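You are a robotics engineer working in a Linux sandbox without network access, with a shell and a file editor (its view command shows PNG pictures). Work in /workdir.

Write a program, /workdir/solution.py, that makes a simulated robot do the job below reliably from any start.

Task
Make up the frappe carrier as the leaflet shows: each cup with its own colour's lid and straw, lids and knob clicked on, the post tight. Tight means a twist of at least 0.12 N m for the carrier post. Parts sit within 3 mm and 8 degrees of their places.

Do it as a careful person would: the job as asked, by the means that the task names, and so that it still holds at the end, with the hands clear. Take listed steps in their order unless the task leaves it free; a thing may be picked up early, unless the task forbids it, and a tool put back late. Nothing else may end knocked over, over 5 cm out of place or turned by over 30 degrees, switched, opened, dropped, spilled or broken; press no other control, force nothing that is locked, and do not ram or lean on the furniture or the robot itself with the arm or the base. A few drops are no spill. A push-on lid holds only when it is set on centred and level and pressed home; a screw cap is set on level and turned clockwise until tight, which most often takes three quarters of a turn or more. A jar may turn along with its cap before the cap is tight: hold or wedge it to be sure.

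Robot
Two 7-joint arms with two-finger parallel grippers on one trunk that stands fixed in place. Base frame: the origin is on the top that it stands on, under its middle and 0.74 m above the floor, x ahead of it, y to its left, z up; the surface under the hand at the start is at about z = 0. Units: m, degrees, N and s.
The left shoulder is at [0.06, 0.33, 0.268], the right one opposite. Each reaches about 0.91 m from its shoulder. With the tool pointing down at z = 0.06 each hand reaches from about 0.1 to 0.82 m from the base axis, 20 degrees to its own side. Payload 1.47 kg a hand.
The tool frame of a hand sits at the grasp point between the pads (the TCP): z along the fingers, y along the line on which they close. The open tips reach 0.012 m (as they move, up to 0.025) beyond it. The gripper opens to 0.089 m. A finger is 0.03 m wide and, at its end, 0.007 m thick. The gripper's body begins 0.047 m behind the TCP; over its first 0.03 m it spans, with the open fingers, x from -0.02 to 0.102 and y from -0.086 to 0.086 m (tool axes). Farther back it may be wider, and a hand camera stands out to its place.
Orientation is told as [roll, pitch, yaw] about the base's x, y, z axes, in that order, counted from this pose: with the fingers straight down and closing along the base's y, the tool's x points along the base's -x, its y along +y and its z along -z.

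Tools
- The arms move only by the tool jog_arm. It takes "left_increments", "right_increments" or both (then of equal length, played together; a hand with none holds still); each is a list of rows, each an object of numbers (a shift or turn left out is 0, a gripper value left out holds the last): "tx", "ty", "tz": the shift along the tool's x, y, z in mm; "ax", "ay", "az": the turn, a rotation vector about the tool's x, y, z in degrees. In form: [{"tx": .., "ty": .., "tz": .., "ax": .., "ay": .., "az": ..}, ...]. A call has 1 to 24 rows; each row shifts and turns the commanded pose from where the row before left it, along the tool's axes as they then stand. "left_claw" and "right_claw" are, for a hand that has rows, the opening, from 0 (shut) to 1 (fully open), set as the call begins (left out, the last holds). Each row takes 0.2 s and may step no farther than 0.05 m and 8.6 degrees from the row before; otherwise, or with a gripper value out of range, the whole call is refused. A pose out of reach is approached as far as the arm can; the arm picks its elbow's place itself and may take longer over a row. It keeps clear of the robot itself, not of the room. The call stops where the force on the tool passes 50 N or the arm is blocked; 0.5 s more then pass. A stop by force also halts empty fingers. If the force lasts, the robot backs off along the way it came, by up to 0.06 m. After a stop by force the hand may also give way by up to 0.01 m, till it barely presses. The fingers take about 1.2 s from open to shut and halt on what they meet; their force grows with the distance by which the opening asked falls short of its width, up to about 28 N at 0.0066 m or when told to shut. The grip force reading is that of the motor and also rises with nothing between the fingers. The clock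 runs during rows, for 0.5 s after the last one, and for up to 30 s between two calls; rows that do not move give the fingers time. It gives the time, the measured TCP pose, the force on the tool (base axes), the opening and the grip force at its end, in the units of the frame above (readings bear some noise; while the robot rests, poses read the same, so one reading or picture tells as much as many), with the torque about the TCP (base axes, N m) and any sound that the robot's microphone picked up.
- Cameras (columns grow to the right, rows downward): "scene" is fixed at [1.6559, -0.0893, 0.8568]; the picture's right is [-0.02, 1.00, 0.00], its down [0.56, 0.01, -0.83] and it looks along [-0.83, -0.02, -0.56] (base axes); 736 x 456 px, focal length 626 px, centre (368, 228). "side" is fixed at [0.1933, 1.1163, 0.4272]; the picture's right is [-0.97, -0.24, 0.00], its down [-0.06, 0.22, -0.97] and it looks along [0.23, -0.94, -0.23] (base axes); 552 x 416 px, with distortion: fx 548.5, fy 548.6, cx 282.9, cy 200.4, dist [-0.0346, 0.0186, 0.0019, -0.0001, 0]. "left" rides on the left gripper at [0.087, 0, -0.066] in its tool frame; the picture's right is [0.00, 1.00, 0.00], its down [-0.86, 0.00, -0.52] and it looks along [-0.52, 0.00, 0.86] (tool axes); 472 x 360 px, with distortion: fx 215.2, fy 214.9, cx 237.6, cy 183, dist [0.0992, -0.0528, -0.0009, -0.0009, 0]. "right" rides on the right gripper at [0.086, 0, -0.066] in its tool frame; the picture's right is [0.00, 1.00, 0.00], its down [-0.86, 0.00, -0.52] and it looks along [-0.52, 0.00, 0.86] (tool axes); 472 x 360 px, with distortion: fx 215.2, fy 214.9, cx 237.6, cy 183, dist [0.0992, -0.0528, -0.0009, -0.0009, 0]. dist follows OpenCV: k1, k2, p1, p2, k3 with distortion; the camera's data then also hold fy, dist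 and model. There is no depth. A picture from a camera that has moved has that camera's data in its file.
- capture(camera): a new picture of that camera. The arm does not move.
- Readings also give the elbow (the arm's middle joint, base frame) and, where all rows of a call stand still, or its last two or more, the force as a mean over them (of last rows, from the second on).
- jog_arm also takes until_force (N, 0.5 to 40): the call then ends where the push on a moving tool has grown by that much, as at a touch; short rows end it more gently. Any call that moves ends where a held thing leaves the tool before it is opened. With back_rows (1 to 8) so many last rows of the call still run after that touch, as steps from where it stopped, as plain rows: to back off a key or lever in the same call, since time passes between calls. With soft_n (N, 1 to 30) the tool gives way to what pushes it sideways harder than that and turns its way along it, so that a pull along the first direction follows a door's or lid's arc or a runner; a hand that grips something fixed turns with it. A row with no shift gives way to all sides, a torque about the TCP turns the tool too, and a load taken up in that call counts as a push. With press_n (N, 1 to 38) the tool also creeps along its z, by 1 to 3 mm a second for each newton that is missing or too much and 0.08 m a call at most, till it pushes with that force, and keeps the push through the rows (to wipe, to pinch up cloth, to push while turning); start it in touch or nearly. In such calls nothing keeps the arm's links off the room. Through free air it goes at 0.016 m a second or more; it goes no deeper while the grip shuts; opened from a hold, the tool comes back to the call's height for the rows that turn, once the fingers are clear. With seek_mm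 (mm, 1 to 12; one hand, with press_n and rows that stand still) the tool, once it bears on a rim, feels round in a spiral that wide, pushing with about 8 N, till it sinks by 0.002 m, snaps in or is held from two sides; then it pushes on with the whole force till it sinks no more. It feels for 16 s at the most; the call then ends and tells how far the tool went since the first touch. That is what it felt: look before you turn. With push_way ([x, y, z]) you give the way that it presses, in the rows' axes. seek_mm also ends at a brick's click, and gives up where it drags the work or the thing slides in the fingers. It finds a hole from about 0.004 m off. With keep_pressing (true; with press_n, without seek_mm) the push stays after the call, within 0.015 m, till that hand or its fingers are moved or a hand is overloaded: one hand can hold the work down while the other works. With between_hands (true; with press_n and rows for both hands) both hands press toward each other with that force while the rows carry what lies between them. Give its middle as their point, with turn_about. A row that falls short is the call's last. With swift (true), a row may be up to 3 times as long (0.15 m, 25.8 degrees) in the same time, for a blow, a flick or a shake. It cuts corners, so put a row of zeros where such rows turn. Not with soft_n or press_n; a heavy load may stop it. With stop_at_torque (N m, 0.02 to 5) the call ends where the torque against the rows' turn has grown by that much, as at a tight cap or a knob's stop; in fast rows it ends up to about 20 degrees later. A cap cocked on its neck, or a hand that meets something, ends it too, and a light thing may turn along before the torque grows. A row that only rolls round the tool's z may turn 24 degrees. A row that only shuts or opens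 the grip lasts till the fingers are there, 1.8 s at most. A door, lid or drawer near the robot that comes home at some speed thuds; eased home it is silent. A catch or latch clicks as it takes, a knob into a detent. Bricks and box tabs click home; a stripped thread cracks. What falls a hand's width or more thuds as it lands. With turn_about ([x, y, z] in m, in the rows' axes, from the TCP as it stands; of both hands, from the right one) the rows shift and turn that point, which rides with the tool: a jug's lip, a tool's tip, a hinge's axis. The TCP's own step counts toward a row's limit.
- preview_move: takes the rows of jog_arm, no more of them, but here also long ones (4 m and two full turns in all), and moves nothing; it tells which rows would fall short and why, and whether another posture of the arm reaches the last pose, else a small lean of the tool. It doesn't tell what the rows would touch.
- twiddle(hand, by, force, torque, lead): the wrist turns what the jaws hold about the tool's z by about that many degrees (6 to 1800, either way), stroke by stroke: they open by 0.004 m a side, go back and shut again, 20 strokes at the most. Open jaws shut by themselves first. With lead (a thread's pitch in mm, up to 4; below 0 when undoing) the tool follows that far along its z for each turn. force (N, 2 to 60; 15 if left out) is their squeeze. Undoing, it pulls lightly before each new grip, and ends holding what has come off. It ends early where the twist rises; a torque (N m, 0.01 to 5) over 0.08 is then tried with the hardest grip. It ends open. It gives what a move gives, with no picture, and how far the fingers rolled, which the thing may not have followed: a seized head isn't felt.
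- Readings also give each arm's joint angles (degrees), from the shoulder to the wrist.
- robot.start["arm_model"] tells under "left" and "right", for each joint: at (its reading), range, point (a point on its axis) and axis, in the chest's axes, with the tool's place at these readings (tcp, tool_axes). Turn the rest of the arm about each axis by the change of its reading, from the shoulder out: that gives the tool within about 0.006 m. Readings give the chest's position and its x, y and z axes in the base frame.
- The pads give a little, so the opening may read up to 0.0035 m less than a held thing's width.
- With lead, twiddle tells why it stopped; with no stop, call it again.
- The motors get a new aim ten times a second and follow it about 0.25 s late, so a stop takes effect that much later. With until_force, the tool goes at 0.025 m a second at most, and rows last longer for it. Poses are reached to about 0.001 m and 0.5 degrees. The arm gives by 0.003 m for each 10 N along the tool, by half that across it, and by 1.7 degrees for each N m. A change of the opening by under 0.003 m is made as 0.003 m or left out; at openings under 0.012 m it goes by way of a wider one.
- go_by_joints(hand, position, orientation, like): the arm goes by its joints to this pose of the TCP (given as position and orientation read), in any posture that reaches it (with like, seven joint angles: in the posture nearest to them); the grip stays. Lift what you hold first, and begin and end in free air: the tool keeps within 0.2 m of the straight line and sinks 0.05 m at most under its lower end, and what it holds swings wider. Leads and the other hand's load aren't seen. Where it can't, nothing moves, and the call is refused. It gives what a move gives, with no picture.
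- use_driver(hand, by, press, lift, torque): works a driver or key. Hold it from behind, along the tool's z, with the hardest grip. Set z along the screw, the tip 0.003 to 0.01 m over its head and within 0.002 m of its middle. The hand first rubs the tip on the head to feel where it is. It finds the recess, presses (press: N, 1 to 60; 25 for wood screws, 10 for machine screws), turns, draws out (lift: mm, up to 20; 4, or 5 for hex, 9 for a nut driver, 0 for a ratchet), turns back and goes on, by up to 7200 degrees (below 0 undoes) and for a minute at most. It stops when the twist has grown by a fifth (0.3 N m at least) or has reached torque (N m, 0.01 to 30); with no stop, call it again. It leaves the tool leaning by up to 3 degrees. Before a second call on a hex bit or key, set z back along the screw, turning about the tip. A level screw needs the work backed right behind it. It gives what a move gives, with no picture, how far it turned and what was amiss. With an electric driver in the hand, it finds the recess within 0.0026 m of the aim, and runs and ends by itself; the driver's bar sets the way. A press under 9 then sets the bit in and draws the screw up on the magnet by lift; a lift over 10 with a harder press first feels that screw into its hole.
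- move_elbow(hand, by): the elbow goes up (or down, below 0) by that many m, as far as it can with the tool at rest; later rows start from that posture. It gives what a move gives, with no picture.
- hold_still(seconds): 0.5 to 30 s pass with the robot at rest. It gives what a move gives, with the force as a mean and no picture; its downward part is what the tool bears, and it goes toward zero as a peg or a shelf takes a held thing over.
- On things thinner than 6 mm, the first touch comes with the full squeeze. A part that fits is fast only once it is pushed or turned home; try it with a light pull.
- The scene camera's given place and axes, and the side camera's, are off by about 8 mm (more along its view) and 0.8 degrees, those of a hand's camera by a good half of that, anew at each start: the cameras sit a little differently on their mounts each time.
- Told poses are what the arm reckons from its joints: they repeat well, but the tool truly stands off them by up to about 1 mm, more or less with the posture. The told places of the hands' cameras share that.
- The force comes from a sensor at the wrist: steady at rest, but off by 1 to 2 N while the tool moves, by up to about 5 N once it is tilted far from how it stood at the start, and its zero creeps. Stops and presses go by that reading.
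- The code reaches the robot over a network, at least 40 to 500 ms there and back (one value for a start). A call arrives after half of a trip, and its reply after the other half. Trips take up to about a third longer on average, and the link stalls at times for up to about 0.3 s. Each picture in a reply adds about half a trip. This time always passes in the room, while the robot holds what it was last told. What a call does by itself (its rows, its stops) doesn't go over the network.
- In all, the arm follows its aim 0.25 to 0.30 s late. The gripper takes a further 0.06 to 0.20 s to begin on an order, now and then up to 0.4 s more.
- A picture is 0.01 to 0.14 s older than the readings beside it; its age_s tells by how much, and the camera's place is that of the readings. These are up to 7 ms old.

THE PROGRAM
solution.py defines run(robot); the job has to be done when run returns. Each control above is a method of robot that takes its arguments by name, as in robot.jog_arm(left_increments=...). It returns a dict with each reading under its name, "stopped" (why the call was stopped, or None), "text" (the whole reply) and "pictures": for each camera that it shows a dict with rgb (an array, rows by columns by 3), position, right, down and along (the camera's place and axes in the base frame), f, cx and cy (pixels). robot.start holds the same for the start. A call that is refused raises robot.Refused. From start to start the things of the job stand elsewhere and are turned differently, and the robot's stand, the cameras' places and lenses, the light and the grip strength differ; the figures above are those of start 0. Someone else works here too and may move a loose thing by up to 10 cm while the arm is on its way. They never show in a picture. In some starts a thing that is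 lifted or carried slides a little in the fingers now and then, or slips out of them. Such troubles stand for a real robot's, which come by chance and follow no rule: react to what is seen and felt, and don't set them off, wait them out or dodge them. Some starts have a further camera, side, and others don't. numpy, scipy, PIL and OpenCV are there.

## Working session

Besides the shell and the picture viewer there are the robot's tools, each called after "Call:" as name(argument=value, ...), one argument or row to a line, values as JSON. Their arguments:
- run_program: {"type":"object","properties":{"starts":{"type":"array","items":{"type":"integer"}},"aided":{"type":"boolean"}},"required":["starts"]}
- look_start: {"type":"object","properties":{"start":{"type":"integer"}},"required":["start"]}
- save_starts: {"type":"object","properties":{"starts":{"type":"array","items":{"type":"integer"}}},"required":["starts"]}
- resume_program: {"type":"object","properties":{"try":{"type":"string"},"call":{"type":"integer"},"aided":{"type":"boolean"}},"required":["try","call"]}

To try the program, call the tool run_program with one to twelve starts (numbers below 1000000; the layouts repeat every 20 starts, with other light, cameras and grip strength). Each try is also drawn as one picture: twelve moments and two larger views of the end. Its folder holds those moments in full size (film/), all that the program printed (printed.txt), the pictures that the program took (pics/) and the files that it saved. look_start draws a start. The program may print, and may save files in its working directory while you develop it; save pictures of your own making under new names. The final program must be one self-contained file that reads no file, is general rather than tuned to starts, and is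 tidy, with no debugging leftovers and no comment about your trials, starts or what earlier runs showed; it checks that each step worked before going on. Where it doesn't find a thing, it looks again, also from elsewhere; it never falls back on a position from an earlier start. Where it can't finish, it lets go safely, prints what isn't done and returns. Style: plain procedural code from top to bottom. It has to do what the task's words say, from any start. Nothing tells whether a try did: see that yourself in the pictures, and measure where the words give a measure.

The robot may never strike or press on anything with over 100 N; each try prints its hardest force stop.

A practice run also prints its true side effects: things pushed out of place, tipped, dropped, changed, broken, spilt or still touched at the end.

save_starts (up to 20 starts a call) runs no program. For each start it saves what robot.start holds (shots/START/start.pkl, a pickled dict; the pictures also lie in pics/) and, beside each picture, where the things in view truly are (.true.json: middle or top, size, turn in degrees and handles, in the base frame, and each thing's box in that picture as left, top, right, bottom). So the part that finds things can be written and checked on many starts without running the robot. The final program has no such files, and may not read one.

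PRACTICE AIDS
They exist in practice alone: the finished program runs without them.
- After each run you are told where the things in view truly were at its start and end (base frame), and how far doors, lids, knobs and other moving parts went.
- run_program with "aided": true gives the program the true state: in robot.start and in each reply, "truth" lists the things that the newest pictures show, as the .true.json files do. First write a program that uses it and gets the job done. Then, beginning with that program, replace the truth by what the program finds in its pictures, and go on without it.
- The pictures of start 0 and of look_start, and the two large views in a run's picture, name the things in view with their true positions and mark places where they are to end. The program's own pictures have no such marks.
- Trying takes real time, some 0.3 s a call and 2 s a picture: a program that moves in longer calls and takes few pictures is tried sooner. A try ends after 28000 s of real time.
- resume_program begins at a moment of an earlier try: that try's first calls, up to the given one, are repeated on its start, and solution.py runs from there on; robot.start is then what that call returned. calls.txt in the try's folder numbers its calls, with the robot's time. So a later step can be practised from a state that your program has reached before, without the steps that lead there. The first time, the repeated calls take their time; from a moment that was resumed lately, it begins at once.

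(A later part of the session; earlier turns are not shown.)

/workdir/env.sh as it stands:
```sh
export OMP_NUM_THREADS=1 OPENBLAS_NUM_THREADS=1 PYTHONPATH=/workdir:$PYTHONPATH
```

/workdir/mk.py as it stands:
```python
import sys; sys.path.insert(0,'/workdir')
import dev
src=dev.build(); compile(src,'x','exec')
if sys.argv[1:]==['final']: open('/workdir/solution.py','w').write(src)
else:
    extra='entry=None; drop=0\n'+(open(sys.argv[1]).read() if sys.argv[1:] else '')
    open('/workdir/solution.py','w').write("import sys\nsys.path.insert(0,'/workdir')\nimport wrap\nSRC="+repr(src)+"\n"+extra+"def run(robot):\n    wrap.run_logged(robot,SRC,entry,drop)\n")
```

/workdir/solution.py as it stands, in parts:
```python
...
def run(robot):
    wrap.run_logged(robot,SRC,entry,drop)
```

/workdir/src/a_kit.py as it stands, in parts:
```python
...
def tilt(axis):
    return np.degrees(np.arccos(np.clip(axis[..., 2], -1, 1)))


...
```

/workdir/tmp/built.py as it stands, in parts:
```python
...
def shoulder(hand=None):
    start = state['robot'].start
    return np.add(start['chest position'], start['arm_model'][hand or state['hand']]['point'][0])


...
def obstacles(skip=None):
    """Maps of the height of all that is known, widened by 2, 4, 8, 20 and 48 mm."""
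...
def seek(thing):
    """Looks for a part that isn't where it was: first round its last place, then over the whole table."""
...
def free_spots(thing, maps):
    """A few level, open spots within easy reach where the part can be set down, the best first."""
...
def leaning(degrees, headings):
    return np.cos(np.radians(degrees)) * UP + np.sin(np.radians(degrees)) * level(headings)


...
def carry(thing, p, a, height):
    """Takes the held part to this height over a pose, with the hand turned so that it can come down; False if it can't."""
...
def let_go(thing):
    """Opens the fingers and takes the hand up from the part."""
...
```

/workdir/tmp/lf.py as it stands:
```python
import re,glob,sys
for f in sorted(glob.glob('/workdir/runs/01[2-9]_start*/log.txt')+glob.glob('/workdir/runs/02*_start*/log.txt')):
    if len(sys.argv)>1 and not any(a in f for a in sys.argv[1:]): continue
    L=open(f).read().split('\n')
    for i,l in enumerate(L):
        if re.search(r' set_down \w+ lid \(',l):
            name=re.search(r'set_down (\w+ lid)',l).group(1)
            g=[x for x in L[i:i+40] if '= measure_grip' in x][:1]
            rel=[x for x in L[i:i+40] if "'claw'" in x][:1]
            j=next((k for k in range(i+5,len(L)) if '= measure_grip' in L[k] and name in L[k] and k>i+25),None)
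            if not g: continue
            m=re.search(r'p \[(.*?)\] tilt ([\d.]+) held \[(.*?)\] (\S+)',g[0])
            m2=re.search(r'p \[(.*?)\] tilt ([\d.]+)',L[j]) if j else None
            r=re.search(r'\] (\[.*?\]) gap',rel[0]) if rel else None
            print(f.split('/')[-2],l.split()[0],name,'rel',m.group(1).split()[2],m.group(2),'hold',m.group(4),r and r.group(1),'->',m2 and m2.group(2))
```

```bash
cd /workdir && cat src/d_look.py
```

```text
# ---------------------------------------------------------------- looking

FLAT_PLAY = (0.02, 0.02, 1e-5, 1e-5, 1e-5, 0.1)


def look(name=None):
    name = name or state['hand']
    picture = state['robot'].capture(camera=name)['pictures'][name]
    view = make_view(name, picture, tool_pose() if name == state['hand'] else None, reading('finger_gap'))
    state['count'] = view['number'] = state['count'] + 1
    if load():
        view['load'] = slices(load())
    elif name == state['hand']:
        state['views'] = state['views'][-13:] + [view]
    return view


def views_of(thing):
    """The pictures taken since the thing last moved."""
    return [view for view in state['views'] if view['number'] > thing['moved']]


def camera_seat():
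    """The place of the hand's camera and the way that it looks, in tool axes."""
    start, hand = state['robot'].start, state['hand']
    turn = Rotation.from_euler('xyz', start[hand + '_orientation'], degrees=True).as_matrix() * [-1, 1, -1]
    return np.subtract(start['pictures'][hand]['position'], start[hand + '_position']) @ turn, start['pictures'][hand]['along'] @ turn


def sight_line(point):
    """The direction from the hand's camera to a point."""
    place, turn = tool_pose()
    return unit(point - place - turn @ camera_seat()[0])


def look_at(point, distance, earlier=(), lowest=0.0, tries=3):
    """Takes a picture of a point, from as different a side as it can from those of the earlier pictures."""
    untwist()
    (eye, along), maps = camera_seat(), obstacles()
    leans = np.radians([-30, -15, 0, 15, 0, 15])
    feet = eye + along * distance * np.array([1, 1, 1, 1, 1.3, 1.3])[:, None]
    places, turns = tool_poses(point, UP, feet, -np.column_stack([np.sin(leans), 0 * leans, np.cos(leans)]))
    places[:, 2] = np.maximum(places[:, 2], lowest)
    costs = pose_costs(places - 0.02 * UP, turns, FULL_GAP, {margin: maps[max(margin, 20)] for margin in maps})
    sights = places + turns @ eye - point
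    costs += 0.5 * np.linalg.norm(places - reading('position'), axis=1) + 3 * np.linalg.norm(sights, axis=1) + 2 * (unit(sights)[:, 2] < 0.7)
    costs += 0.7 * (headroom(maps[2], point + sights[:, None] * np.linspace(0.06 / distance, 1, 40)[:, None]) < 0)
    for view in earlier:
        costs += 2 * np.exp(-np.sum((unit(sights) - unit(view['eye'] - point)) ** 2, 1) / 0.25)
    if not np.isfinite(costs.min()):
        raise RuntimeError('there is no place to look from')
    try:
        travel(places[np.argmin(costs)], turns[np.argmin(costs)], FULL_GAP)
    except RuntimeError:
        if not tries:
            raise
        return look_at(point, distance, earlier, lowest, tries - 1)
    return look()


def look_from_sides(point, distance, count=3, lowest=0.0):
    """Up to so many pictures of a point, each from another side."""
    views = []
    try:
        while len(views) < count:
            views.append(look_at(point, distance, views, lowest))
    except RuntimeError as trouble:
        print(f'Only {len(views)} of {count} pictures were taken: {trouble}')
    return views


def table_spots(step, margin):
    """Spots on the mat, between it and the robot, and within a margin round that."""
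    spots = spots_round(things['mat']['p'], 0.8, step)
    spots = spots[(on_top(spots) > -margin) | (inside('mat', spots) > -0.13) & (on_top(spots) > -2 * margin)]
    for x, y, radius, _ in STAND + [(*shoulder(hand)[:2], 0.06, 0) for hand in OTHER]:
        spots = spots[np.linalg.norm(spots - [x, y], axis=1) > radius + 0.015]
    return spots


def adopt(thing, found, views):
    """Takes over a pose that a search gave, and sharpens it."""
    thing['score'], thing['p'], thing['a'] = found
    fit(thing, views, (0.004, 0.004, 0.001) + (0.1 if tilt(thing['a']) > 1 else 1e-4,) * 3, pivot=middle(thing))
    straws = [things[colour + ' straw'] for colour in COLOURS]
    if thing['kind'] == 'straw' and all(s['p'] is not None and tilt(s['a']) < 10 and not s['placed'] for s in straws):
        feet = np.array([straw['p'] for straw in straws]) * [1, 1, 0]
        if np.abs(feet - feet.mean(0)).max() < 0.07:
            things['rack'].update(p=feet.mean(0), a=np.linalg.svd(feet - feet.mean(0))[2][0])


def find_carrier():
    """Finds the carrier from afar, then from close by, and with it how the cameras sit."""
    carrier = things['carrier']
    for attempt in range(4):
        scene = look('scene')
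        score, p, a = search(carrier, [scene], np.tile(spots_round(np.array([0.45, 0.0]), 0.5, 0.01), (12, 1)))
        far = p if score > 0.4 else np.array([0.45, 0.25 * (attempt - 1.5), 0])
        views = [look_at(far, 0.4, lowest=0.36)]
        score, p, a = search(carrier, views, np.tile(spots_round(far, 0.08 if score > 0.4 else 0.35, 0.008), (30, 1)))
        if score > 0.55:
            carrier['p'], carrier['a'] = p, a
            state['mount']['scene'][:3] = np.clip((p - far) @ scene['axes'], -0.04, 0.04)
            return scene, views
    raise RuntimeError('the carrier is nowhere to be seen')


def find_flat(name, views, spots, axes):
    thing = things[name]
    tries = [search(thing, views, spots, axes=axes())]
    while max(found[0] for found in tries) < 0.45 and len(tries) < 4:
        tries.append(search(thing, views, spots, axes=axes()))
    thing['score'], thing['p'], thing['a'] = max(tries, key=lambda found: found[0])
    fit(thing, views, FLAT_PLAY, (6, 4, 3, 2))


def calibrate(views):
    """Finds how the hand's camera sits on its mount, from four pictures of the carrier."""
    carrier = things['carrier']
    while len(views) < 4:
        views.append(look_at(carrier['p'], 0.3, views, lowest=0.23))
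    fit(carrier, views, FLAT_PLAY, (10, 8, 6, 4, 3, 2, 2, 1.5), mount=True)
    if match(carrier, views)[0] < 0.6:
        raise RuntimeError('the pictures of the carrier do not agree')
    balance(views)


def survey():
    """Finds the carrier, the mat and the leaflet, and then the parts."""
    scene, views = find_carrier()
    carrier, mat = things['carrier'], things['mat']
    fit(carrier, [scene], (1e-5,) * 6, (6, 4, 3, 2), mount=True)
    find_flat('mat', [scene] + views, spots_round(carrier['p'], 0.1, 0.003), lambda: carrier['a'])
    balance([scene])
    spots = np.tile(spots_round(carrier['p'], 0.6, 0.015), (8, 1))
    away = np.arctan2(*(spots - carrier['p'][:2]).T[::-1])
    find_flat('leaflet', [scene] + views, spots, lambda: level(away - np.pi / 2 + random.uniform(-1.1, 1.1, len(spots))))
    calibrate(views)
    look_round()
    for flat, centre in ((mat, carrier['p']), (things['leaflet'], things['leaflet']['p'])):
        find_flat(flat['name'], [scene] + state['views'], spots_round(centre, 0.1, 0.004), lambda: flat['a'])
        fit(flat, state['views'], FLAT_PLAY, (8, 6, 4, 3, 2))
    balance(state['views'])
    find_parts()


def find_parts():
    """Finds all the parts in the pictures taken so far, and gives each milk pot its well."""
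    loose = [thing for thing in things.values() if thing['kind'] in SHAPES]
    spots = table_spots(0.004, 0.04)
    for thing in loose:
        found = search(thing, state['views'], spots[inside('mat', spots) > -0.03])
        if found[0] > 0.38:
            adopt(thing, found, state['views'])
    for thing in loose:
        if thing['p'] is None or match(thing, state['views'])[0] < 0.6:
            found = find(thing, state['views'], spots)
            if found[0] > 0.38:
                adopt(thing, found, state['views'])
    if things['post']['p'] is not None:  # The pin that it stands on stays there.
        state['fixtures'].append((*things['post']['p'][:2], 0.006, 0.022))
    pots = [thing for thing in parts() if thing['kind'] == 'pot']
    wells = min(itertools.permutations(POT_WELLS), key=lambda wells: sum(
        np.linalg.norm(pot['p'] - on_carrier(*well, 0)) for pot, well in zip(pots, wells)))
    for pot, well in zip(pots + [thing for thing in loose if thing['kind'] == 'pot' and thing['p'] is None], wells):
        pot['well'] = well


def look_round(count=3):
    """Takes pictures of both ends of the mat."""
    mat = things['mat']
    for end in sorted((mat['p'] + 0.28 * mat['a'], mat['p'] - 0.28 * mat['a']), key=lambda end: end[1]):
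        look_from_sides(end, 0.34, count, 0.23)


def turn_right_way(thing, views, last):
    """A post or straw that lies looks much the same from both ends; in doubt, it fell away from where its foot was."""
    shifts = np.arange(-0.014, 0.0145, 0.001)[:, None] * thing['a']
    feet = thing['p'] + np.vstack([shifts, shifts + (0.075 + size(thing)[1] / 2) * thing['a']])
    axes = np.repeat([thing['a'], -thing['a']], len(shifts), 0)
    scores = rate(thing, feet, axes, views, [cover(view, thing) for view in views], 300)[0]
    nearer = np.repeat([1, -1], len(shifts)) * np.sign((middle(thing) - last)[:2] @ thing['a'][:2])
    best = np.argmax(scores + nearer * (0.1 if thing['kind'] == 'straw' else 0.004))
    thing['p'], thing['a'] = feet[best], axes[best]


def doubtful(thing, least):
    """Whether a part needs a closer look: it matches poorly, leans or stands on an edge, and hasn't had one yet."""
    rim = thing['p'] + 0.4 * size(thing)[0] * level(np.arange(8) * np.pi / 4)
    uneven = np.ptp(height_at(relief(thing), rim[None])) > 0
    return thing['studied'] <= thing['moved'] and (thing['score'] < least or tilt(thing['a']) > 1 or uneven)


def study(thing):
    """Measures a part from close by and from three sides; tells whether it is there."""
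    views = look_from_sides(middle(thing), 0.2)
    if not views:
        return False
    found = find(thing, views, spots_round(middle(thing), 0.03, 0.003), 1)
    adopt(thing, (0, thing['p'], thing['a']), views)
    thing['score'] = match(thing, views)[0]
    if found[0] > thing['score'] - 0.04:
        adopt(thing, found, views)
    if thing['kind'] in ('post', 'straw') and tilt(thing['a']) > 45:
        turn_right_way(thing, views, thing.get('last', thing['p']))
    thing['studied'] = state['count']
    return thing['score'] > 0.45


def seek(thing):
    """Looks for a part that isn't where it was: first round its last place, then over the whole table."""
    near, thing['moved'], spots = thing['p'] is not None, state['count'], table_spots(0.004, 0.1)
    if near:
        thing['last'] = thing['p']
    for attempt in range(0 if near else 2, 4):
        thing['p'] = None
        if attempt == 0:
            look_from_sides(np.r_[thing['last'][:2], 0.03], 0.3, lowest=0.2)
        if attempt == 2:
            for point in (things['mat']['p'], (things['mat']['p'] + shoulder() * [1, 1, 0]) / 2):
                look_from_sides(point, 0.4, 1, 0.25)
            look_round(2)
        where = spots[np.linalg.norm(spots - thing['last'][:2], axis=1) < 0.2] if attempt < 2 else spots
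        if not len(where) or not views_of(thing):
            continue
        review(views_of(thing))
        found = find(thing, views_of(thing), where, 1)
        if found[0] > (0.45, 0.38, 0.38, 0.3)[attempt]:
            adopt(thing, found, views_of(thing))
            if study(thing):
                return
            spots = spots[np.linalg.norm(spots - middle(thing)[:2], axis=1) > 0.025]
    thing['p'] = None
    raise RuntimeError(f"the {thing['name']} is nowhere to be seen")


def has_moved(thing, views, radius, least):
    """Searches round a part, and follows it if it plainly lies otherwise than was thought."""
    score = match(thing, views)[0]
    found = find(thing, views, spots_round(middle(thing), radius, 0.003), len(views) > 1)
    otherwise = np.linalg.norm(found[1] - thing['p']) > 0.012 or found[2] @ thing['a'] < 0.98
    if otherwise and found[0] > max(least, score + 0.1):
        thing['moved'], thing['placed'] = views[0]['number'] - 1, False
        adopt(thing, found, views)
        return True
    return False


def review(views, target=None):
    """Follows other parts that these pictures show to have moved; one picture serves only for loose, standing ones."""
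    several = len(views) > 1
    if several:
        measure_carrier(views)
    for thing in parts():
        near = any(np.linalg.norm(middle(thing) - view['eye']) < 0.45 for view in views)
        if near and thing is not target and (not thing['placed'] or several and not is_fast(thing)):
            score, sight = match(thing, views)
            if sight > 0.7 and score < 0.22:
                if not has_moved(thing, views, 0.13, 0.58) and several and sight > 1.5 and score < 0.12:
                    thing.update(score=0, moved=state['count'], placed=False)
            elif sight > 1.2 and score < 0.75 * PLAIN[thing['kind']] and thing['placed']:
                has_moved(thing, views, 0.015, 0.5)


def locate(thing):
    """Measures a loose part from the hand's pose above it; tells whether the hand is still in place to take it."""
    view, (p, a) = look(), (thing['p'], thing['a'])
    review([view], thing)
    fit(thing, [view], (0.004, 0.004, 1e-4, 1e-4, 1e-4, 1e-4), (6, 4, 2))
    thing['score'] = match(thing, [view])[0]
    if thing['score'] > 0.4 and np.linalg.norm(thing['p'] - p) < 0.008:
        fit(thing, [view], (0.003, 0.003, 3e-4) + (0.01 if tilt(a) > 1 else 1e-4,) * 3, pivot=middle(thing))
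        return not doubtful(thing, 0.62)
    thing['p'], thing['a'] = p, a
    found = search(thing, [view], spots_round(middle(thing), 0.13, 0.003))
    if found[0] > 0.55 and np.linalg.norm(found[1] - p) > 0.006:
        thing['moved'] = view['number'] - 1
        adopt(thing, found, [view])
    elif thing['faint'] and thing['studied'] > thing['moved']:
        return True
    else:  # It may just show badly from here.
        thing['faint'] = study(thing) and np.linalg.norm(thing['p'] - p) < 0.005
        if thing['score'] <= 0.45:
            seek(thing)
    return False


def ends_at(straw, view, hidden, feet, axes):
    """From 0 to 1, how plainly the straw's colour reaches just as far as these feet."""
    sight = unit(view['eye'] - feet)
    across = np.cross(np.cross(axes, sight), axes)
    step = 0.0028 * axes / np.maximum(np.linalg.norm(across, axis=1, keepdims=True), 0.2)
    pixels = project(view, (feet + size(straw)[0] * unit(across))[:, None] + step[:, None] * np.array([[1], [2], [-1], [-2]]))
    own = has_paint(view, pixels, straw['colour'])
    return np.where(sample(hidden, pixels, 9).max(1) > feet[:, 2], 0.5, own[:, :2].mean(1) * (1 - own[:, 2:].mean(1)))


def measure_grip(thing, view, lifted=True):
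    """Measures how the part sits between the fingers, allowing for a slide or a swivel; tells how well that fits."""
    place, turn = view['tool']
    pivot, hidden = place + turn[:, 2] * (finger_reach(thing['width']) - 0.008), cover(view, thing)
    across = unit(np.cross(turn[:, 1], UP))
    slides = np.array([0.003 * across, 0.008 * np.cross(turn[:, 1], across)])
    hangs = lifted and abs((middle(thing) - pivot) @ across) < 0.012  # Then its weight makes it slide rather than swivel.
    unlikely = (0.06, 0.03 if lifted else 0.06, 0.08 if hangs else 0.05)
    play = 0.05 if thing['kind'] == 'straw' else 0.2  # A straw's swivel shows only at its foot.
    slips = np.outer(np.maximum(0, np.arange(-6, 4.2 * lifted, 0.1)), [0, 1, 0])
    for spread, count in ((1, 3000), (0.35, 900), (0.12, 450)):
        noise = random.normal(size=(count, 3)) * spread * random.choice([0, 0.5, 1, 1.4], (count, 3))
        slips = np.vstack([slips, np.resize(slips, (count, 3)) + noise])
        swivel = turned(play * slips[:, 2:] * turn[:, 1])
        feet, axes = pivot + swivel @ (thing['p'] - pivot) + slips[:, :2] @ slides, swivel @ thing['a']
        scores, sight = rate(thing, feet, axes, [view], [hidden], 120)
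        if thing['kind'] == 'straw':
            scores *= 0.6 + 0.4 * ends_at(thing, view, hidden, feet, axes)
        best = np.argsort(np.abs(slips) ** 0.7 @ unlikely - scores * sight / (sight + 0.05))[:6]
        slips = slips[best]
    thing['p'], thing['a'] = feet[best[0]], axes[best[0]]
    fit(thing, [view], (0.001, 0.0005, 0.001, 0.01, play / 10, 0.01), axes=turn, pivot=pivot)
    thing['held'], view['load'] = ((thing['p'] - place) @ turn, thing['a'] @ turn), slices(thing)
    return match(thing, [view])[0]


def measure_carrier(views):
    """Brings the carrier's pose up to date, and with it that of the parts on it."""
    carrier = things['carrier']
    placed = [(thing, (thing['p'] - carrier['p']) @ frame(carrier)) for thing in parts() if thing['placed']]

    def take_along():
        for thing, local in placed:
            thing['p'] = on_carrier(*local)

    before = carrier['p'], carrier['a']
    fit(carrier, views, (0.002, 0.002, 1e-5, 1e-5, 1e-5, 0.01), (4, 2, 1.5))
    take_along()
    score, sight = match(carrier, views)
    if score < 0.45 and sight > 0.1:
        spots = np.tile(spots_round(before[0], 0.12, 0.004), (4, 1))
        found = search(carrier, views, spots, axes=unit(before[1] + random.normal(size=(len(spots), 3)) * [0.2, 0.2, 0]))
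        carrier['p'], carrier['a'] = found[1:] if found[0] > max(0.45, score + 0.1) else before
        take_along()
        fit(carrier, views, (0.002, 0.002, 1e-5, 1e-5, 1e-5, 0.01))
        take_along()
```

```bash
cd /workdir && cat tmp/e1.py tmp/e3.py; cat ed.py; cat tmp/lint.py
```

```text
def entry(M,robot):
    import os
    s=int(os.getcwd().split('start')[-1])
    order={0:['post','knob','red cup','red lid','red straw'],3:['red cup','red lid','red straw','green cup','green lid','green straw'],9:['milk pot 1','milk pot 3','sugar tin','coffee tin','post'],
      11:['post','knob','milk pot 1','milk pot 4'],14:['blue cup','blue lid','blue straw','yellow cup','yellow lid'],16:['sugar tin','milk pot 2','yellow cup','yellow lid','yellow straw']}[s]
    bring=M.bring; done=[]
    def b(t):
        if not done:
            done.append(1)
            for n in order:
                if not bring(M.things[n]): break
        return False
    M.bring=b; M.run(robot)
drop=0.9
def entry(M,robot):
    import os
    s=int(os.getcwd().split('start')[-1])
    order={8:['red cup','red lid','red straw'],9:['milk pot 1','sugar tin','knob'][:2],10:['post','knob'],11:['blue cup','blue lid','blue straw']}[s]
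    M.next_part=lambda: next((M.things[n] for n in order if not M.things[n]['placed']),None)
    M.run(robot)
def sub(f,a,b,n=1):
    f='/workdir/src/'+{'a':'a_kit','b':'b_see','c':'c_arm','d':'d_look','e':'e_job'}[f]+'.py' if len(f)==1 else f
    s=open(f).read(); assert s.count(a)==n,(f,a,s.count(a)); open(f,'w').write(s.replace(a,b))
def func(f,name,new):
    import re
    f='/workdir/src/'+{'a':'a_kit','b':'b_see','c':'c_arm','d':'d_look','e':'e_job'}[f]+'.py'
    s=open(f).read(); m=re.search(r'^def %s\(.*?(?=\n\n\n|\Z)'%name,s,re.S|re.M); assert m,name
    tail=s[m.end():]; new=new.strip('\n')
    open(f,'w').write(s[:m.start()]+(new+(tail or '\n') if new else tail.lstrip('\n')))
import dev,dis,builtins,types,ast,re
src=dev.build(); M=dev.load(); used=set()
def walk(c):
    for i in dis.get_instructions(c):
        if i.opname in('LOAD_GLOBAL','LOAD_NAME'):
            used.add(i.argval)
            if i.argval not in M.__dict__ and not hasattr(builtins,i.argval): print('undefined',i.argval,c.co_name)
    for k in c.co_consts:
        if isinstance(k,types.CodeType): walk(k)
walk(compile(src,'x','exec'))
print('unused',[k for k in M.__dict__ if k not in used and not k.startswith('__')])
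for f in ast.walk(ast.parse(src)):
    if isinstance(f,ast.FunctionDef):
        st={n.id for n in ast.walk(f) if isinstance(n,ast.Name) and isinstance(n.ctx,ast.Store)}|{a.arg for a in f.args.args}; ld={n.id for n in ast.walk(f) if isinstance(n,ast.Name) and isinstance(n.ctx,ast.Load)}
        if st-ld-{'_'}: print('unused local',f.name,st-ld-{'_'})
        sh=[n for n in st if n in M.__dict__ and callable(M.__dict__[n])]
        if sh: print('shadows',f.name,sh)
print(len(src.split('\n')),'lines; long:',sum(len(l)>140 for l in src.split('\n')))
```

```bash
cd /workdir && . ./env.sh && cp -r src tmp/src_ctx11 && cat > tmp/e6.py <<'EOF'
def entry(M,robot):
    import os, numpy as np
    s=int(os.getcwd().split('start')[-1])
    c={0:('red','green'),3:('yellow','blue'),9:('blue','red'),11:('green','yellow')}[s]
    order=[c[0]+' cup',c[0]+' lid',c[1]+' cup',c[1]+' lid']
    M.next_part=lambda: next((M.things[n] for n in order if not M.things[n]['placed'] and M.things[n]['tries']<2 or M.things[n] is M.state.get('due') and not M.things[n]['placed'] and M.state['reply']['clock']<800 and M.things[n]['tries']<3),None) if M.state['reply']['clock']<800 else None
    tk=M.take
    def take(t):
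        stop=tk(t)
        if t['kind']=='lid' and t.get('flips',0)<2 and M.tilt(t['a'])<20 and not t.get('was_over'):
            t['flips']=t.get('flips',0)+1
            for spot in M.free_spots(t,M.obstacles()):
                tw=np.arctan2(*(M.shoulder()[:2]-spot)[::-1])
                for d in (0,60,-60,120,-120,180):
                    a=M.leaning(62,tw+np.radians(d))
                    if M.carry(t,np.r_[spot,0.05],a,0.01):
                        M.let_go(t); M.log('TESTDROP'); M.seek(t)
                        if M.tilt(t['a'])>90: t['was_over']=True; M.log('UPSIDE DOWN')
                        raise RuntimeError('test drop')
        return stop
    M.take=take
    br=M.bring
    def bring(t):
        try: br(t)
        except TypeError: pass
    M.bring=bring
    M.run(robot)
EOF
python3 mk.py tmp/e6.py
```

```text
(no output)
```

Call:
run_program(
  starts=[0,3,9,11],
  aided=true,
)

```text
start 0: the program ran to its end; ended at 746 s after 268 calls; force stops 0; side effects: none; picture: runs/016_start0/film.png
truly, at the start (base frame, m): red frappe cup middle [0.616, -0.285, 0.058], turned -110.0 degrees; red drinking straw middle [0.271, 0.09, 0.085], turned 135.0 degrees; blue frappe cup middle [0.52, -0.3, 0.058], turned 133.0 degrees; blue drinking straw middle [0.22, 0.141, 0.085], turned 135.0 degrees; yellow frappe cup middle [0.454, -0.252, 0.058], turned -169.0 degrees; yellow drinking straw middle [0.296, 0.064, 0.085], turned 135.0 degrees; green frappe cup middle [0.628, -0.404, 0.058], turned -20.0 degrees; green drinking straw middle [0.245, 0.115, 0.085], turned 135.0 degrees; milk portion pot middle [0.357, -0.148, 0.022], turned -130.0 degrees; milk portion pot middle [0.536, 0.037, 0.022], turned 30.0 degrees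; milk portion pot middle [0.284, 0.192, 0.022], turned 168.0 degrees; milk portion pot middle [0.214, 0.067, 0.022], turned 115.0 degrees; coffee tin middle [0.392, 0.143, 0.042], turned -57.0 degrees; sugar tin middle [0.368, 0.032, 0.042], turned -162.0 degrees; carrier post middle [0.301, -0.039, 0.089], turned 135.0 degrees; carrying knob middle [0.267, 0.012, 0.025], turned -108.0 degrees
truly, at the end (base frame, m): red frappe cup middle [0.507, -0.165, 0.066], turned -105.0 degrees; red drinking straw middle [0.271, 0.09, 0.085], turned 135.0 degrees; blue frappe cup middle [0.521, -0.3, 0.058], turned 133.0 degrees; blue drinking straw middle [0.22, 0.141, 0.085], turned 135.0 degrees; yellow frappe cup middle [0.454, -0.252, 0.058], turned -169.0 degrees; yellow drinking straw middle [0.296, 0.064, 0.085], turned 135.0 degrees; green frappe cup middle [0.504, -0.038, 0.066], turned -10.0 degrees; green drinking straw middle [0.245, 0.115, 0.085], turned 135.0 degrees; milk portion pot middle [0.357, -0.148, 0.022], turned -130.0 degrees; milk portion pot middle [0.536, 0.037, 0.022], turned 30.0 degrees; milk portion pot middle [0.284, 0.192, 0.022], turned 168.0 degrees; milk portion pot middle [0.214, 0.067, 0.022], turned 115.0 degrees; coffee tin middle [0.392, 0.143, 0.042], turned -57.0 degrees; sugar tin middle [0.368, 0.032, 0.042], turned -162.0 degrees; carrier post middle [0.301, -0.039, 0.089], turned 135.0 degrees; carrying knob middle [0.267, 0.012, 0.025], turned -108.0 degrees
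red lid: test drop
green lid: test drop
green lid: test drop
Not done: yellow cup, blue cup, yellow lid, blue lid, red straw, yellow straw, green straw, blue straw, sugar tin, coffee tin, knob, post, milk pot 1, milk pot 2, milk pot 3, milk pot 4

start 3: the program ran to its end; ended at 473 s after 195 calls; force stops 0; side effects: none; picture: runs/016_start3/film.png
truly, at the start (base frame, m): red frappe cup middle [0.61, -0.281, 0.058], turned 135.0 degrees; red drinking straw middle [0.235, 0.054, 0.085], turned 135.0 degrees; blue frappe cup middle [0.496, -0.352, 0.058], turned 136.0 degrees; blue drinking straw middle [0.185, 0.105, 0.085], turned 135.0 degrees; yellow frappe cup middle [0.653, -0.356, 0.058], turned 36.0 degrees; yellow drinking straw middle [0.261, 0.029, 0.085], turned 135.0 degrees; green frappe cup middle [0.59, -0.428, 0.058], turned -140.0 degrees; green drinking straw middle [0.21, 0.08, 0.085], turned 135.0 degrees; milk portion pot middle [0.322, -0.18, 0.022], turned -127.0 degrees; milk portion pot middle [0.45, 0.057, 0.022], turned 8.0 degrees; milk portion pot middle [0.165, 0.038, 0.022], turned -24.0 degrees; milk portion pot middle [0.338, 0.236, 0.022], turned -102.0 degrees; coffee tin middle [0.33, 0.114, 0.042], turned -53.0 degrees; sugar tin middle [0.344, 0.002, 0.042], turned 48.0 degrees; carrier post middle [0.265, -0.074, 0.089], turned 135.0 degrees; carrying knob middle [0.311, -0.047, 0.025], turned -151.0 degrees
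truly, at the end (base frame, m): red frappe cup middle [0.61, -0.281, 0.058], turned 135.0 degrees; red drinking straw middle [0.235, 0.055, 0.085], turned 135.0 degrees; blue frappe cup middle [0.406, -0.136, 0.066], turned 144.0 degrees; blue drinking straw middle [0.185, 0.105, 0.085], turned 135.0 degrees; yellow frappe cup middle [0.535, -0.139, 0.066], turned 46.0 degrees; yellow drinking straw middle [0.261, 0.029, 0.085], turned 135.0 degrees; green frappe cup middle [0.59, -0.428, 0.058], turned -140.0 degrees; green drinking straw middle [0.21, 0.08, 0.085], turned 135.0 degrees; milk portion pot middle [0.322, -0.18, 0.022], turned -127.0 degrees; milk portion pot middle [0.45, 0.057, 0.022], turned 8.0 degrees; milk portion pot middle [0.165, 0.038, 0.022], turned -24.0 degrees; milk portion pot middle [0.338, 0.236, 0.022], turned -102.0 degrees; coffee tin middle [0.33, 0.114, 0.042], turned -53.0 degrees; sugar tin middle [0.344, 0.002, 0.042], turned 48.0 degrees; carrier post middle [0.265, -0.074, 0.089], turned 135.0 degrees; carrying knob middle [0.311, -0.047, 0.025], turned -151.0 degrees
yellow lid: test drop
yellow lid: test drop
Not done: red cup, green cup, red lid, green lid, red straw, yellow straw, green straw, blue straw, sugar tin, coffee tin, knob, post, milk pot 1, milk pot 2, milk pot 3, milk pot 4

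start 9: the program ran to its end; ended at 721 s after 262 calls; force stops 0; side effects: none; picture: runs/016_start9/film.png
truly, at the start (base frame, m): red frappe cup middle [0.603, -0.061, 0.058], turned -179.0 degrees; red drinking straw middle [0.2, 0.09, 0.085], turned 135.0 degrees; blue frappe cup middle [0.471, -0.331, 0.058], turned 30.0 degrees; blue drinking straw middle [0.149, 0.141, 0.085], turned 135.0 degrees; yellow frappe cup middle [0.381, -0.25, 0.058], turned 131.0 degrees; yellow drinking straw middle [0.226, 0.064, 0.085], turned 135.0 degrees; green frappe cup middle [0.574, -0.376, 0.058], turned 135.0 degrees; green drinking straw middle [0.175, 0.115, 0.085], turned 135.0 degrees; milk portion pot middle [0.183, 0.185, 0.022], turned -114.0 degrees; milk portion pot middle [0.071, 0.116, 0.022], turned -98.0 degrees; milk portion pot middle [0.513, 0.057, 0.022], turned -154.0 degrees; milk portion pot middle [0.111, 0.042, 0.022], turned -81.0 degrees; coffee tin middle [0.272, 0.124, 0.042], turned 135.0 degrees; sugar tin middle [0.354, 0.067, 0.042], turned 63.0 degrees; carrier post middle [0.23, -0.039, 0.089], turned 135.0 degrees; carrying knob middle [0.253, 0.023, 0.025], turned 74.0 degrees
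truly, at the end (base frame, m): red frappe cup middle [0.437, -0.166, 0.066], turned 177.0 degrees; red drinking straw middle [0.2, 0.09, 0.085], turned 135.0 degrees; blue frappe cup middle [0.37, -0.102, 0.066], turned 32.0 degrees; blue drinking straw middle [0.149, 0.141, 0.085], turned 135.0 degrees; yellow frappe cup middle [0.381, -0.25, 0.058], turned 131.0 degrees; yellow drinking straw middle [0.226, 0.064, 0.085], turned 135.0 degrees; green frappe cup middle [0.574, -0.376, 0.058], turned 135.0 degrees; green drinking straw middle [0.175, 0.115, 0.085], turned 135.0 degrees; milk portion pot middle [0.183, 0.185, 0.022], turned -114.0 degrees; milk portion pot middle [0.071, 0.116, 0.022], turned -98.0 degrees; milk portion pot middle [0.513, 0.057, 0.022], turned -154.0 degrees; milk portion pot middle [0.111, 0.042, 0.022], turned -81.0 degrees; coffee tin middle [0.272, 0.124, 0.042], turned 135.0 degrees; sugar tin middle [0.354, 0.067, 0.042], turned 63.0 degrees; carrier post middle [0.23, -0.039, 0.089], turned 135.0 degrees; carrying knob middle [0.253, 0.023, 0.025], turned 74.0 degrees
blue lid: test drop
blue lid: test drop
red lid: test drop
red lid: test drop
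Not done: yellow cup, green cup, yellow lid, green lid, red straw, yellow straw, green straw, blue straw, sugar tin, coffee tin, knob, post, milk pot 1, milk pot 2, milk pot 3, milk pot 4

start 11: the program ran to its end; ended at 535 s after 206 calls; force stops 0; side effects: none; picture: runs/016_start11/film.png
truly, at the start (base frame, m): red frappe cup middle [0.61, -0.281, 0.058], turned 135.0 degrees; red drinking straw middle [0.235, 0.054, 0.085], turned 135.0 degrees; blue frappe cup middle [0.444, -0.301, 0.058], turned 84.0 degrees; blue drinking straw middle [0.185, 0.105, 0.085], turned 135.0 degrees; yellow frappe cup middle [0.665, -0.353, 0.058], turned -113.0 degrees; yellow drinking straw middle [0.261, 0.029, 0.085], turned 135.0 degrees; green frappe cup middle [0.598, -0.416, 0.058], turned 102.0 degrees; green drinking straw middle [0.21, 0.08, 0.085], turned 135.0 degrees; milk portion pot middle [0.302, -0.162, 0.022], turned -155.0 degrees; milk portion pot middle [0.233, 0.115, 0.022], turned 163.0 degrees; milk portion pot middle [0.114, 0.111, 0.022], turned -123.0 degrees; milk portion pot middle [0.41, 0.085, 0.022], turned 0.0 degrees; coffee tin middle [0.339, 0.057, 0.042], turned 164.0 degrees; sugar tin middle [0.219, -0.043, 0.042], turned 88.0 degrees; carrier post middle [0.265, -0.074, 0.089], turned 135.0 degrees; carrying knob middle [0.305, -0.007, 0.025], turned 75.0 degrees
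truly, at the end (base frame, m): red frappe cup middle [0.61, -0.281, 0.058], turned 135.0 degrees; red drinking straw middle [0.235, 0.055, 0.085], turned 135.0 degrees; blue frappe cup middle [0.444, -0.301, 0.058], turned 84.0 degrees; blue drinking straw middle [0.185, 0.105, 0.085], turned 135.0 degrees; yellow frappe cup middle [0.535, -0.139, 0.066], turned -109.0 degrees; yellow drinking straw middle [0.261, 0.029, 0.085], turned 135.0 degrees; green frappe cup middle [0.468, -0.075, 0.066], turned 130.0 degrees; green drinking straw middle [0.21, 0.08, 0.085], turned 135.0 degrees; milk portion pot middle [0.302, -0.162, 0.022], turned -155.0 degrees; milk portion pot middle [0.233, 0.115, 0.022], turned 163.0 degrees; milk portion pot middle [0.114, 0.111, 0.022], turned -123.0 degrees; milk portion pot middle [0.41, 0.085, 0.022], turned 0.0 degrees; coffee tin middle [0.339, 0.057, 0.042], turned 164.0 degrees; sugar tin middle [0.219, -0.043, 0.042], turned 88.0 degrees; carrier post middle [0.265, -0.074, 0.089], turned 135.0 degrees; carrying knob middle [0.305, -0.007, 0.025], turned 75.0 degrees
green cup: the fingers did not close on the green cup
yellow lid: test drop
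yellow lid: test drop
Not done: red cup, blue cup, red lid, blue lid, red straw, yellow straw, green straw, blue straw, sugar tin, coffee tin, knob, post, milk pot 1, milk pot 2, milk pot 3, milk pot 4
```

```bash
cd /workdir && . ./env.sh && for s in 0 3 9 11; do echo == $s; grep -n "TESTDROP\|UPSIDE\|PRINT\|CHECKPOINT\|END\|= set_down\| set_down" runs/016_start$s/log.txt | cut -c1-170; done; python3 tmp/lf.py 016; python3 tmp/el.py 016 | head -8
```

```text
== 0
129:  50  160.4 CHECKPOINT 50 red cup
152:  66  196.2  TESTDROP
187:  83  241.1  UPSIDE DOWN
188:  83  241.1  PRINT red lid: test drop
233: 111  346.5  set_down red lid ([0.2063, -0.0937, 0.0303],[-0.9767, 0.2118, -0.0349],0)
248: 125  378.5  = set_down None red lid p [ 0.2295 -0.0962  0.    ] tilt 0.0  cpu 2.0
304: 156  450.2 CHECKPOINT 156 red lid
343: 174  489.9 CHECKPOINT 174 green cup
364: 188  521.8  TESTDROP
397: 203  568.9  PRINT green lid: test drop
422: 220  609.7  TESTDROP
455: 235  656.1  PRINT green lid: test drop
502: 259  712.0 CHECKPOINT 259 green lid
519: 268  745.4 PRINT Not done: yellow cup, blue cup, yellow lid, blue lid, red straw, yellow straw, green straw, blue straw, sugar tin, coffee tin, knob, post, milk pot 
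520: 268  745.4 END cpu 177 real 1349 rss 220
== 3
127:  48  141.1 CHECKPOINT 48 yellow cup
150:  64  171.3  TESTDROP
186:  82  219.8  PRINT yellow lid: test drop
211:  99  253.8  TESTDROP
246: 116  300.3  PRINT yellow lid: test drop
293: 140  349.8 CHECKPOINT 140 yellow lid
347: 165  401.9 CHECKPOINT 165 blue cup
391: 187  447.2 CHECKPOINT 187 blue lid
407: 195  472.8 PRINT Not done: red cup, green cup, red lid, green lid, red straw, yellow straw, green straw, blue straw, sugar tin, coffee tin, knob, post, milk pot 1, m
408: 195  472.8 END cpu 127 real 956 rss 216
== 9
145:  58  196.9 CHECKPOINT 58 blue cup
181:  79  254.6  TESTDROP
213:  93  298.0  PRINT blue lid: test drop
237: 109  337.3  TESTDROP
271: 125  380.6  PRINT blue lid: test drop
318: 149  433.4 CHECKPOINT 149 blue lid
357: 167  472.2 CHECKPOINT 167 red cup
378: 181  502.1  TESTDROP
411: 196  548.1  PRINT red lid: test drop
437: 214  588.9  TESTDROP
470: 229  634.6  PRINT red lid: test drop
517: 253  690.2 CHECKPOINT 253 red lid
534: 262  720.4 PRINT Not done: yellow cup, green cup, yellow lid, green lid, red straw, yellow straw, green straw, blue straw, sugar tin, coffee tin, knob, post, milk po
535: 262  720.4 END cpu 154 real 1301 rss 215
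== 11
104:  40  138.8  PRINT green cup: the fingers did not close on the green cup
162:  68  204.2 CHECKPOINT 68 green cup
206:  90  252.6 CHECKPOINT 90 green lid
245: 108  291.2 CHECKPOINT 108 yellow cup
267: 123  323.1  TESTDROP
300: 138  367.4  PRINT yellow lid: test drop
327: 157  408.9  TESTDROP
360: 172  452.6  PRINT yellow lid: test drop
408: 197  506.7 CHECKPOINT 197 yellow lid
425: 206  534.8 PRINT Not done: red cup, blue cup, red lid, blue lid, red straw, yellow straw, green straw, blue straw, sugar tin, coffee tin, knob, post, milk pot 1, mil
426: 206  534.8 END cpu 124 real 1063 rss 218
016_start0 111 red lid rel 0.0537 92.1 hold -151.1 None -> 0.2
662
0.063 016_start0 215 jog_arm 14 49 [-65, 50, 61, 122, 20, 12, -78] [0.65, -0.33, 0.08]   
0.073 016_start9 105 jog_arm 14 45 [-22, 49, 6, 78, 42, 71, 13] [0.69, -0.37, 0.08]   
0.078 016_start11 118 jog_arm 11 62 [-52, 58, 52, 94, 33, 38, -95] [0.73, -0.32, 0.1]   
0.083 016_start9 64 jog_arm 17 14 [-4, 51, 12, 63, -25, 62, -106] [0.77, -0.34, 0.12]   
0.085 016_start0 184 jog_arm 9 62 [-48, 37, 35, 112, 63, 48, -118] [0.64, -0.34, 0.1]   
0.086 016_start9 133 jog_arm 4 1 [-2, 48, -1, 78, 1, 55, -1] [0.71, -0.36, 0.04]   
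0.088 016_start9 101 jog_arm 4 0 [0, 48, -4, 78, 4, 54, -2] [0.71, -0.36, 0.04]   
```

```bash
cd /workdir && ls runs/016_start0 | grep -v "^v[0-9]" && head -c 1500 runs/016_start0/calls.txt && ls runs/016_start0/pics | head -5 && ls runs/016_start0/pics | wc -l && ./L 016_start0 83 128 | cut -c1-200; df -h /workdir | tail -1
```

```text
built.py
calls.txt
film
film.png
log.txt
pics
printed.txt
snaps.pkl
solution.py
state_156.pkl
state_174.pkl
state_259.pkl
state_31.pkl
state_50.pkl
state_86.pkl
texts.txt
1 2.0 s jog_arm
2 3.5 s jog_arm
3 7.9 s go_by_joints
4 11.9 s go_by_joints
5 12.2 s capture
6 18.3 s jog_arm
7 18.6 s capture
8 25.6 s jog_arm
9 29.2 s jog_arm
10 29.6 s capture
11 34.9 s jog_arm
12 39.8 s jog_arm
13 40.1 s capture
14 45.1 s jog_arm
15 49.6 s jog_arm
16 50.0 s capture
17 54.3 s jog_arm
18 54.6 s capture
19 59.6 s jog_arm
20 63.8 s jog_arm
21 64.2 s capture
22 68.8 s jog_arm
23 69.1 s capture
24 75.3 s jog_arm
25 75.7 s capture
26 80.0 s jog_arm
27 83.7 s jog_arm
28 84.0 s capture
29 89.5 s jog_arm
30 90.9 s move_elbow
31 91.2 s capture
32 125.0 s jog_arm
33 128.7 s jog_arm
34 129.1 s capture
35 131.2 s jog_arm
36 134.1 s jog_arm
37 136.0 s jog_arm
38 138.2 s jog_arm
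39 138.6 s capture
40 142.2 s jog_arm
41 145.1 s jog_arm
42 147.2 s jog_arm
43 147.5 s capture
44 150.5 s jog_arm
45 152.0 s jog_arm
46 154.8 s jog_arm
47 157.1 s jog_arm
48 158.6 s jog_arm
49 160.4 s jog_arm
50 160.7 s capture
51 166.2 s jog_arm
52 166.5 s capture
53 168.9 s jog_arm
54 171.8 s jog_arm
55 173.7 s jog_arm
56 175.4 s jog_arm
57 175.7 s capture
58 179.7 s jog_arm
59 181.9 s jog_arm
60 184.2 s jog_arm
61 186.5 s jog_arm
62 189.0 s jog_arm
63 190.5 s jog_arm
64 192.7 s jog_arm
65 194.2 s jog_arm
66 196.2 s jog_arm
67 200.4 s jog_arm
68 202.0 s move_elbow
69 203.3 s jog_arm
70 203.6 s capture
71 209.6 s jog_arm
72 209.9 s capture
73 215.0 s jog_arm
74 219.3 s jog_arm
75 220.9 s move_elbow
76 221.2 s capture
77 230.0 s jog_arm
78 230.4 s capture
79 234.1 s jog_arm
80 235.4 s move_elbow
8000_left.json
000_left.png
000_right.json
000_right.png
000_scene.json
132
 83 241.1 = look_at v23 
 83 241.1 = study True red lid p [ 0.0983 -0.0384 0.0228] tilt 178.8 m 0.76/1.0 v23 cpu 3.5
 83 241.1 = seek None red lid p [ 0.0983 -0.0384 0.0228] tilt 178.8 cpu 9.0
 83 241.1 UPSIDE DOWN
 83 241.1 PRINT red lid: test drop
 83 241.1 recover
 84 241.1 > hold_still {'seconds': 1} [0.1216,0.0033,0.1678] [-0.1,0.1,-120.0] gap 0.0883 F [0.0,0.2,0.1] 
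 85 246.0 > j 1 {'claw': 1.0} [0.1216,0.0033,0.1678] [-0.1,0.1,-120.0] gap 0.0883 F [-0.1,0.3,0.1] 
 86 247.1 > j 6 [0.1216,0.0026,0.2376] [-0.1,0.2,-120.0] gap 0.0883 F [-0.1,0.4,0.3] 
 86 249.1 = recover None 
 86 249.1 take red lid
 86 249.1 = plan None red lid p [ 0.0983 -0.0384 0.0228] tilt 178.8 cpu 19.0
 86 249.1 = plan ([0.1055,-0.0525,0.0299],..,0.0600,0.0740) red lid p [ 0.0983 -0.0384 0.0228] tilt 178.8 cpu 15.3
 86 249.1 go_ready
 87 249.1 > j 16 [0.3102,-0.229,0.4209] [0.3,0.0,-157.1] gap 0.0883 F [-0.4,0.2,0.3] 
 88 283.2 > move_elbow {'by': 0.01} [0.3101,-0.2282,0.4207] [0.3,0.0,-157.1] gap 0.0883 F [0.0,0.2,0.3] 
 89 284.6 > go_by_joints [0.31,-0.23,0.4198] [-0.1,0.1,-157.0] gap 0.0883 F [-0.1,0.2,0.4] 
 89 286.2 = go_ready None 
 90 286.2 > go_by_joints [-0.1754,-0.6535,0.42] [-0.2,0.2,53.8] gap 0.0883 F [0.0,0.5,0.5] 
 91 290.1 > go_by_joints [0.3102,0.2299,0.4203] [-0.2,-0.1,157.0] gap 0.0887 F [0.1,-0.4,0.1] 
 91 293.9 calibrate ()
 91 293.9 look_at [0.5048,-0.1013,0.0] 0.3000
 92 293.9 > j 19 {'left_claw': 1.0} [0.5716,-0.0851,0.2301] [0.1,0.0,-165.0] gap 0.0887 F [-0.1,-0.6,0.2] 
 93 299.0 = look_at v24 
 93 299.0 look_at [0.5048,-0.1013,0.0] 0.3000
 94 299.0 > j 13 {'left_claw': 1.0} [0.5083,-0.1191,0.2303] [0.0,0.3,113.8] gap 0.0887 F [-0.3,-0.4,-0.2] 
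 95 303.4 > j 13 {'left_claw': 1.0} [0.4552,-0.149,0.2303] [-0.2,0.3,45.1] gap 0.0887 F [0.0,-0.4,0.3] 
 96 306.9 = look_at v25 
 96 306.9 look_at [0.5048,-0.1013,0.0] 0.3000
 97 306.9 > j 19 {'left_claw': 1.0} [0.4667,-0.065,0.2308] [7.4,3.0,171.8] gap 0.0887 F [-0.1,-0.4,0.4] 
 98 312.4 > j 19 {'left_claw': 1.0} [0.4756,0.0109,0.231] [0.1,-15.0,-75.1] gap 0.0887 F [-0.1,-0.6,0.2] 
 99 317.1 = look_at v26 
 99 317.1 look_at [0.5048,-0.1013,0.0] 0.3000
 100 317.1 > j 21 {'left_claw': 1.0} [0.4318,-0.0324,0.2295] [-2.2,12.8,126.9] gap 0.0887 F [-0.1,-0.8,0.2] 
 101 323.0 > j 21 {'left_claw': 1.0} [0.3933,-0.0705,0.2293] [-0.2,-14.9,-15.1] gap 0.0887 F [0.0,-0.4,0.3] 
 102 328.1 = look_at v27 
 102 328.1 = calibrate None cpu 2.9
 103 328.1 > j 8 {'left_claw': 0.83} [0.2451,-0.0644,0.1515] [3.5,-8.1,32.3] gap 0.0739 F [-0.2,-0.7,0.5] 
 104 332.3 > j 13 {'left_claw': 0.83} [0.1293,-0.0553,0.1205] [6.7,-21.8,93.9] gap 0.0739 F [-0.4,-0.7,0.8] 
 105 335.8 > j 6 {'left_claw': 0.83} [0.1049,-0.0523,0.0897] [-1.1,-29.4,118.1] gap 0.0739 F [-0.1,-0.7,0.5] 
 106 337.8 = locate True red lid p [ 0.0982 -0.04 0.0227] tilt 178.9 m 0.71/1.0 v28 
 106 337.8 grip red lid [0.1054,-0.054,0.0298]
 107 337.8 > j 1 [0.105,-0.0551,0.0847] [-1.1,-29.3,118.0] gap 0.0739 F [-0.1,-0.3,0.7] 
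 108 340.1 > j 9 {'uf': 5} [0.1054,-0.0533,0.0415] [-1.1,-29.4,118.1] gap 0.0739 F [-0.1,-0.4,0.8] 
 109 342.8 > j 4 {'uf': 5} [0.105,-0.0542,0.0296] [-1.1,-29.3,118.2] gap 0.0739 F [-0.3,-1.1,0.2] 
 110 344.5 > j 1 {'left_claw': 0.0} [0.1052,-0.0538,0.0303] [-1.1,-29.3,118.6] gap 0.0597 F [0.2,-0.4,0.8] 
 111 346.5 = measure_grip 0.5093 red lid p [ 0.0976 -0.0402 0.0227] tilt 179.5 held [-9.9 0.4 14.2] -150.6 m 0.51/1.0 v29 
 111 346.5 = grip None red lid p [ 0.0976 -0.0402 0.0227] tilt 179.5 held [-9.9 0.4 14.2] -150.6 
 111 346.5 = take ([0.2063,-0.0937,0.0303],[-0.9767,0.2118,-0.0349],0) red lid p [ 0.0976 -0.0402 0.0227] tilt 179.5 held [-9.9 0.4 14.2] -150.6 cpu 39.4
 111 346.5 set_down red lid ([0.2063,-0.0937,0.0303],[-0.9767,0.2118,-0.0349],0)
 112 346.5 > j 2 [0.1049,-0.0543,0.0573] [-1.1,-29.3,118.6] gap 0.0597 F [0.0,-0.4,0.3] 
 113 350.2 > j 7 [0.2136,-0.1054,0.0582] [16.7,-29.6,95.8] gap 0.0597 F [0.2,-0.6,0.6] 
 114 352.4 > j 11 [0.2369,-0.102,0.0586] [47.4,-0.4,54.6] gap 0.0597 F [0.7,-0.5,0.2] 
 115 355.6 > move_elbow {'by': 0.02} [0.2364,-0.1023,0.0585] [47.2,-0.4,54.2] gap 0.0597 F [0.0,-0.7,0.5] 
 116 357.0 > j 12 [0.2113,-0.1025,0.0935] [47.5,47.5,28.1] gap 0.0597 F [0.2,-0.8,0.7] 
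 117 360.3 > j 1 [0.2109,-0.1028,0.0938] [47.3,47.0,27.9] gap 0.0597 F [0.1,-0.8,0.6] 
 118 361.5 > move_elbow {'by': 0.01} [0.2116,-0.1031,0.0941] [47.2,46.9,27.9] gap 0.0597 F [0.2,-0.6,0.6] 
 119 362.8 > j 6 {'uf': 5} [0.2116,-0.1033,0.0688] [47.6,47.4,28.2] gap 0.0597 F [0.3,-0.6,0.9] 
 120 364.9 = measure_grip 0.6240 red lid p [ 0.2065 -0.0933 0.0537] tilt 92.1 held [-11.3 0.1 15. ] -151.1 m 0.62/1.0 v30 
 121 364.9 > j 3 {'uf': 4} [0.2115,-0.1038,0.0576] [47.5,47.4,28.6] gap 0.0597 F [0.6,-0.5,0.5] 
 122 367.5 > j 12 {'uf': 2.5} [0.2113,-0.1027,0.045] [47.8,47.4,29.3] gap 0.0597 F [0.1,-0.4,1.8] STOP row 11 (left hand): touch
 123 370.5 > j 16 {'uf': 22} [0.2385,-0.1047,0.0377] [23.8,30.5,13.9] gap 0.0597 F [3.8,3.0,7.7] 
 124 374.6 > j 1 {'left_claw': 0.83} [0.2386,-0.1046,0.0373] [23.8,30.6,13.8] gap 0.0739 F [0.3,-0.5,0.7] 
 125 376.5 > j 6 [0.2344,-0.1142,0.0952] [23.7,30.5,13.8] gap 0.0739 F [0.1,-0.8,0.6] 
 125 378.5 = set_down None red lid p [ 0.2295 -0.0962 0. ] tilt 0.0 cpu 2.0
 125 378.5 take red lid
 125 378.5 = plan ([0.2295,-0.0962,0.0359],..,0.0250,0.0390) red lid p [ 0.2295 -0.0962 0. ] tilt 0.0 
 125 378.5 go_ready
 126 378.5 > j 1 [0.2345,-0.1145,0.1051] [23.7,30.6,13.8] gap 0.0745 F [0.5,-0.3,0.6] 
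 127 380.1 > j 14 [0.217,0.0163,0.1961] [23.4,-0.2,64.1] gap 0.0745 F [0.0,-0.4,0.4] 
 128 383.8 > j 13 [0.2566,0.1444,0.2032] [5.0,-8.2,119.4] gap 0.0745 F [0.1,-0.4,0.4] 
/dev/vda        252G  4.1G   78G   6% /
```

```bash
cd /workdir && . ./env.sh && python3 mk.py
```

```text
(no output)
```

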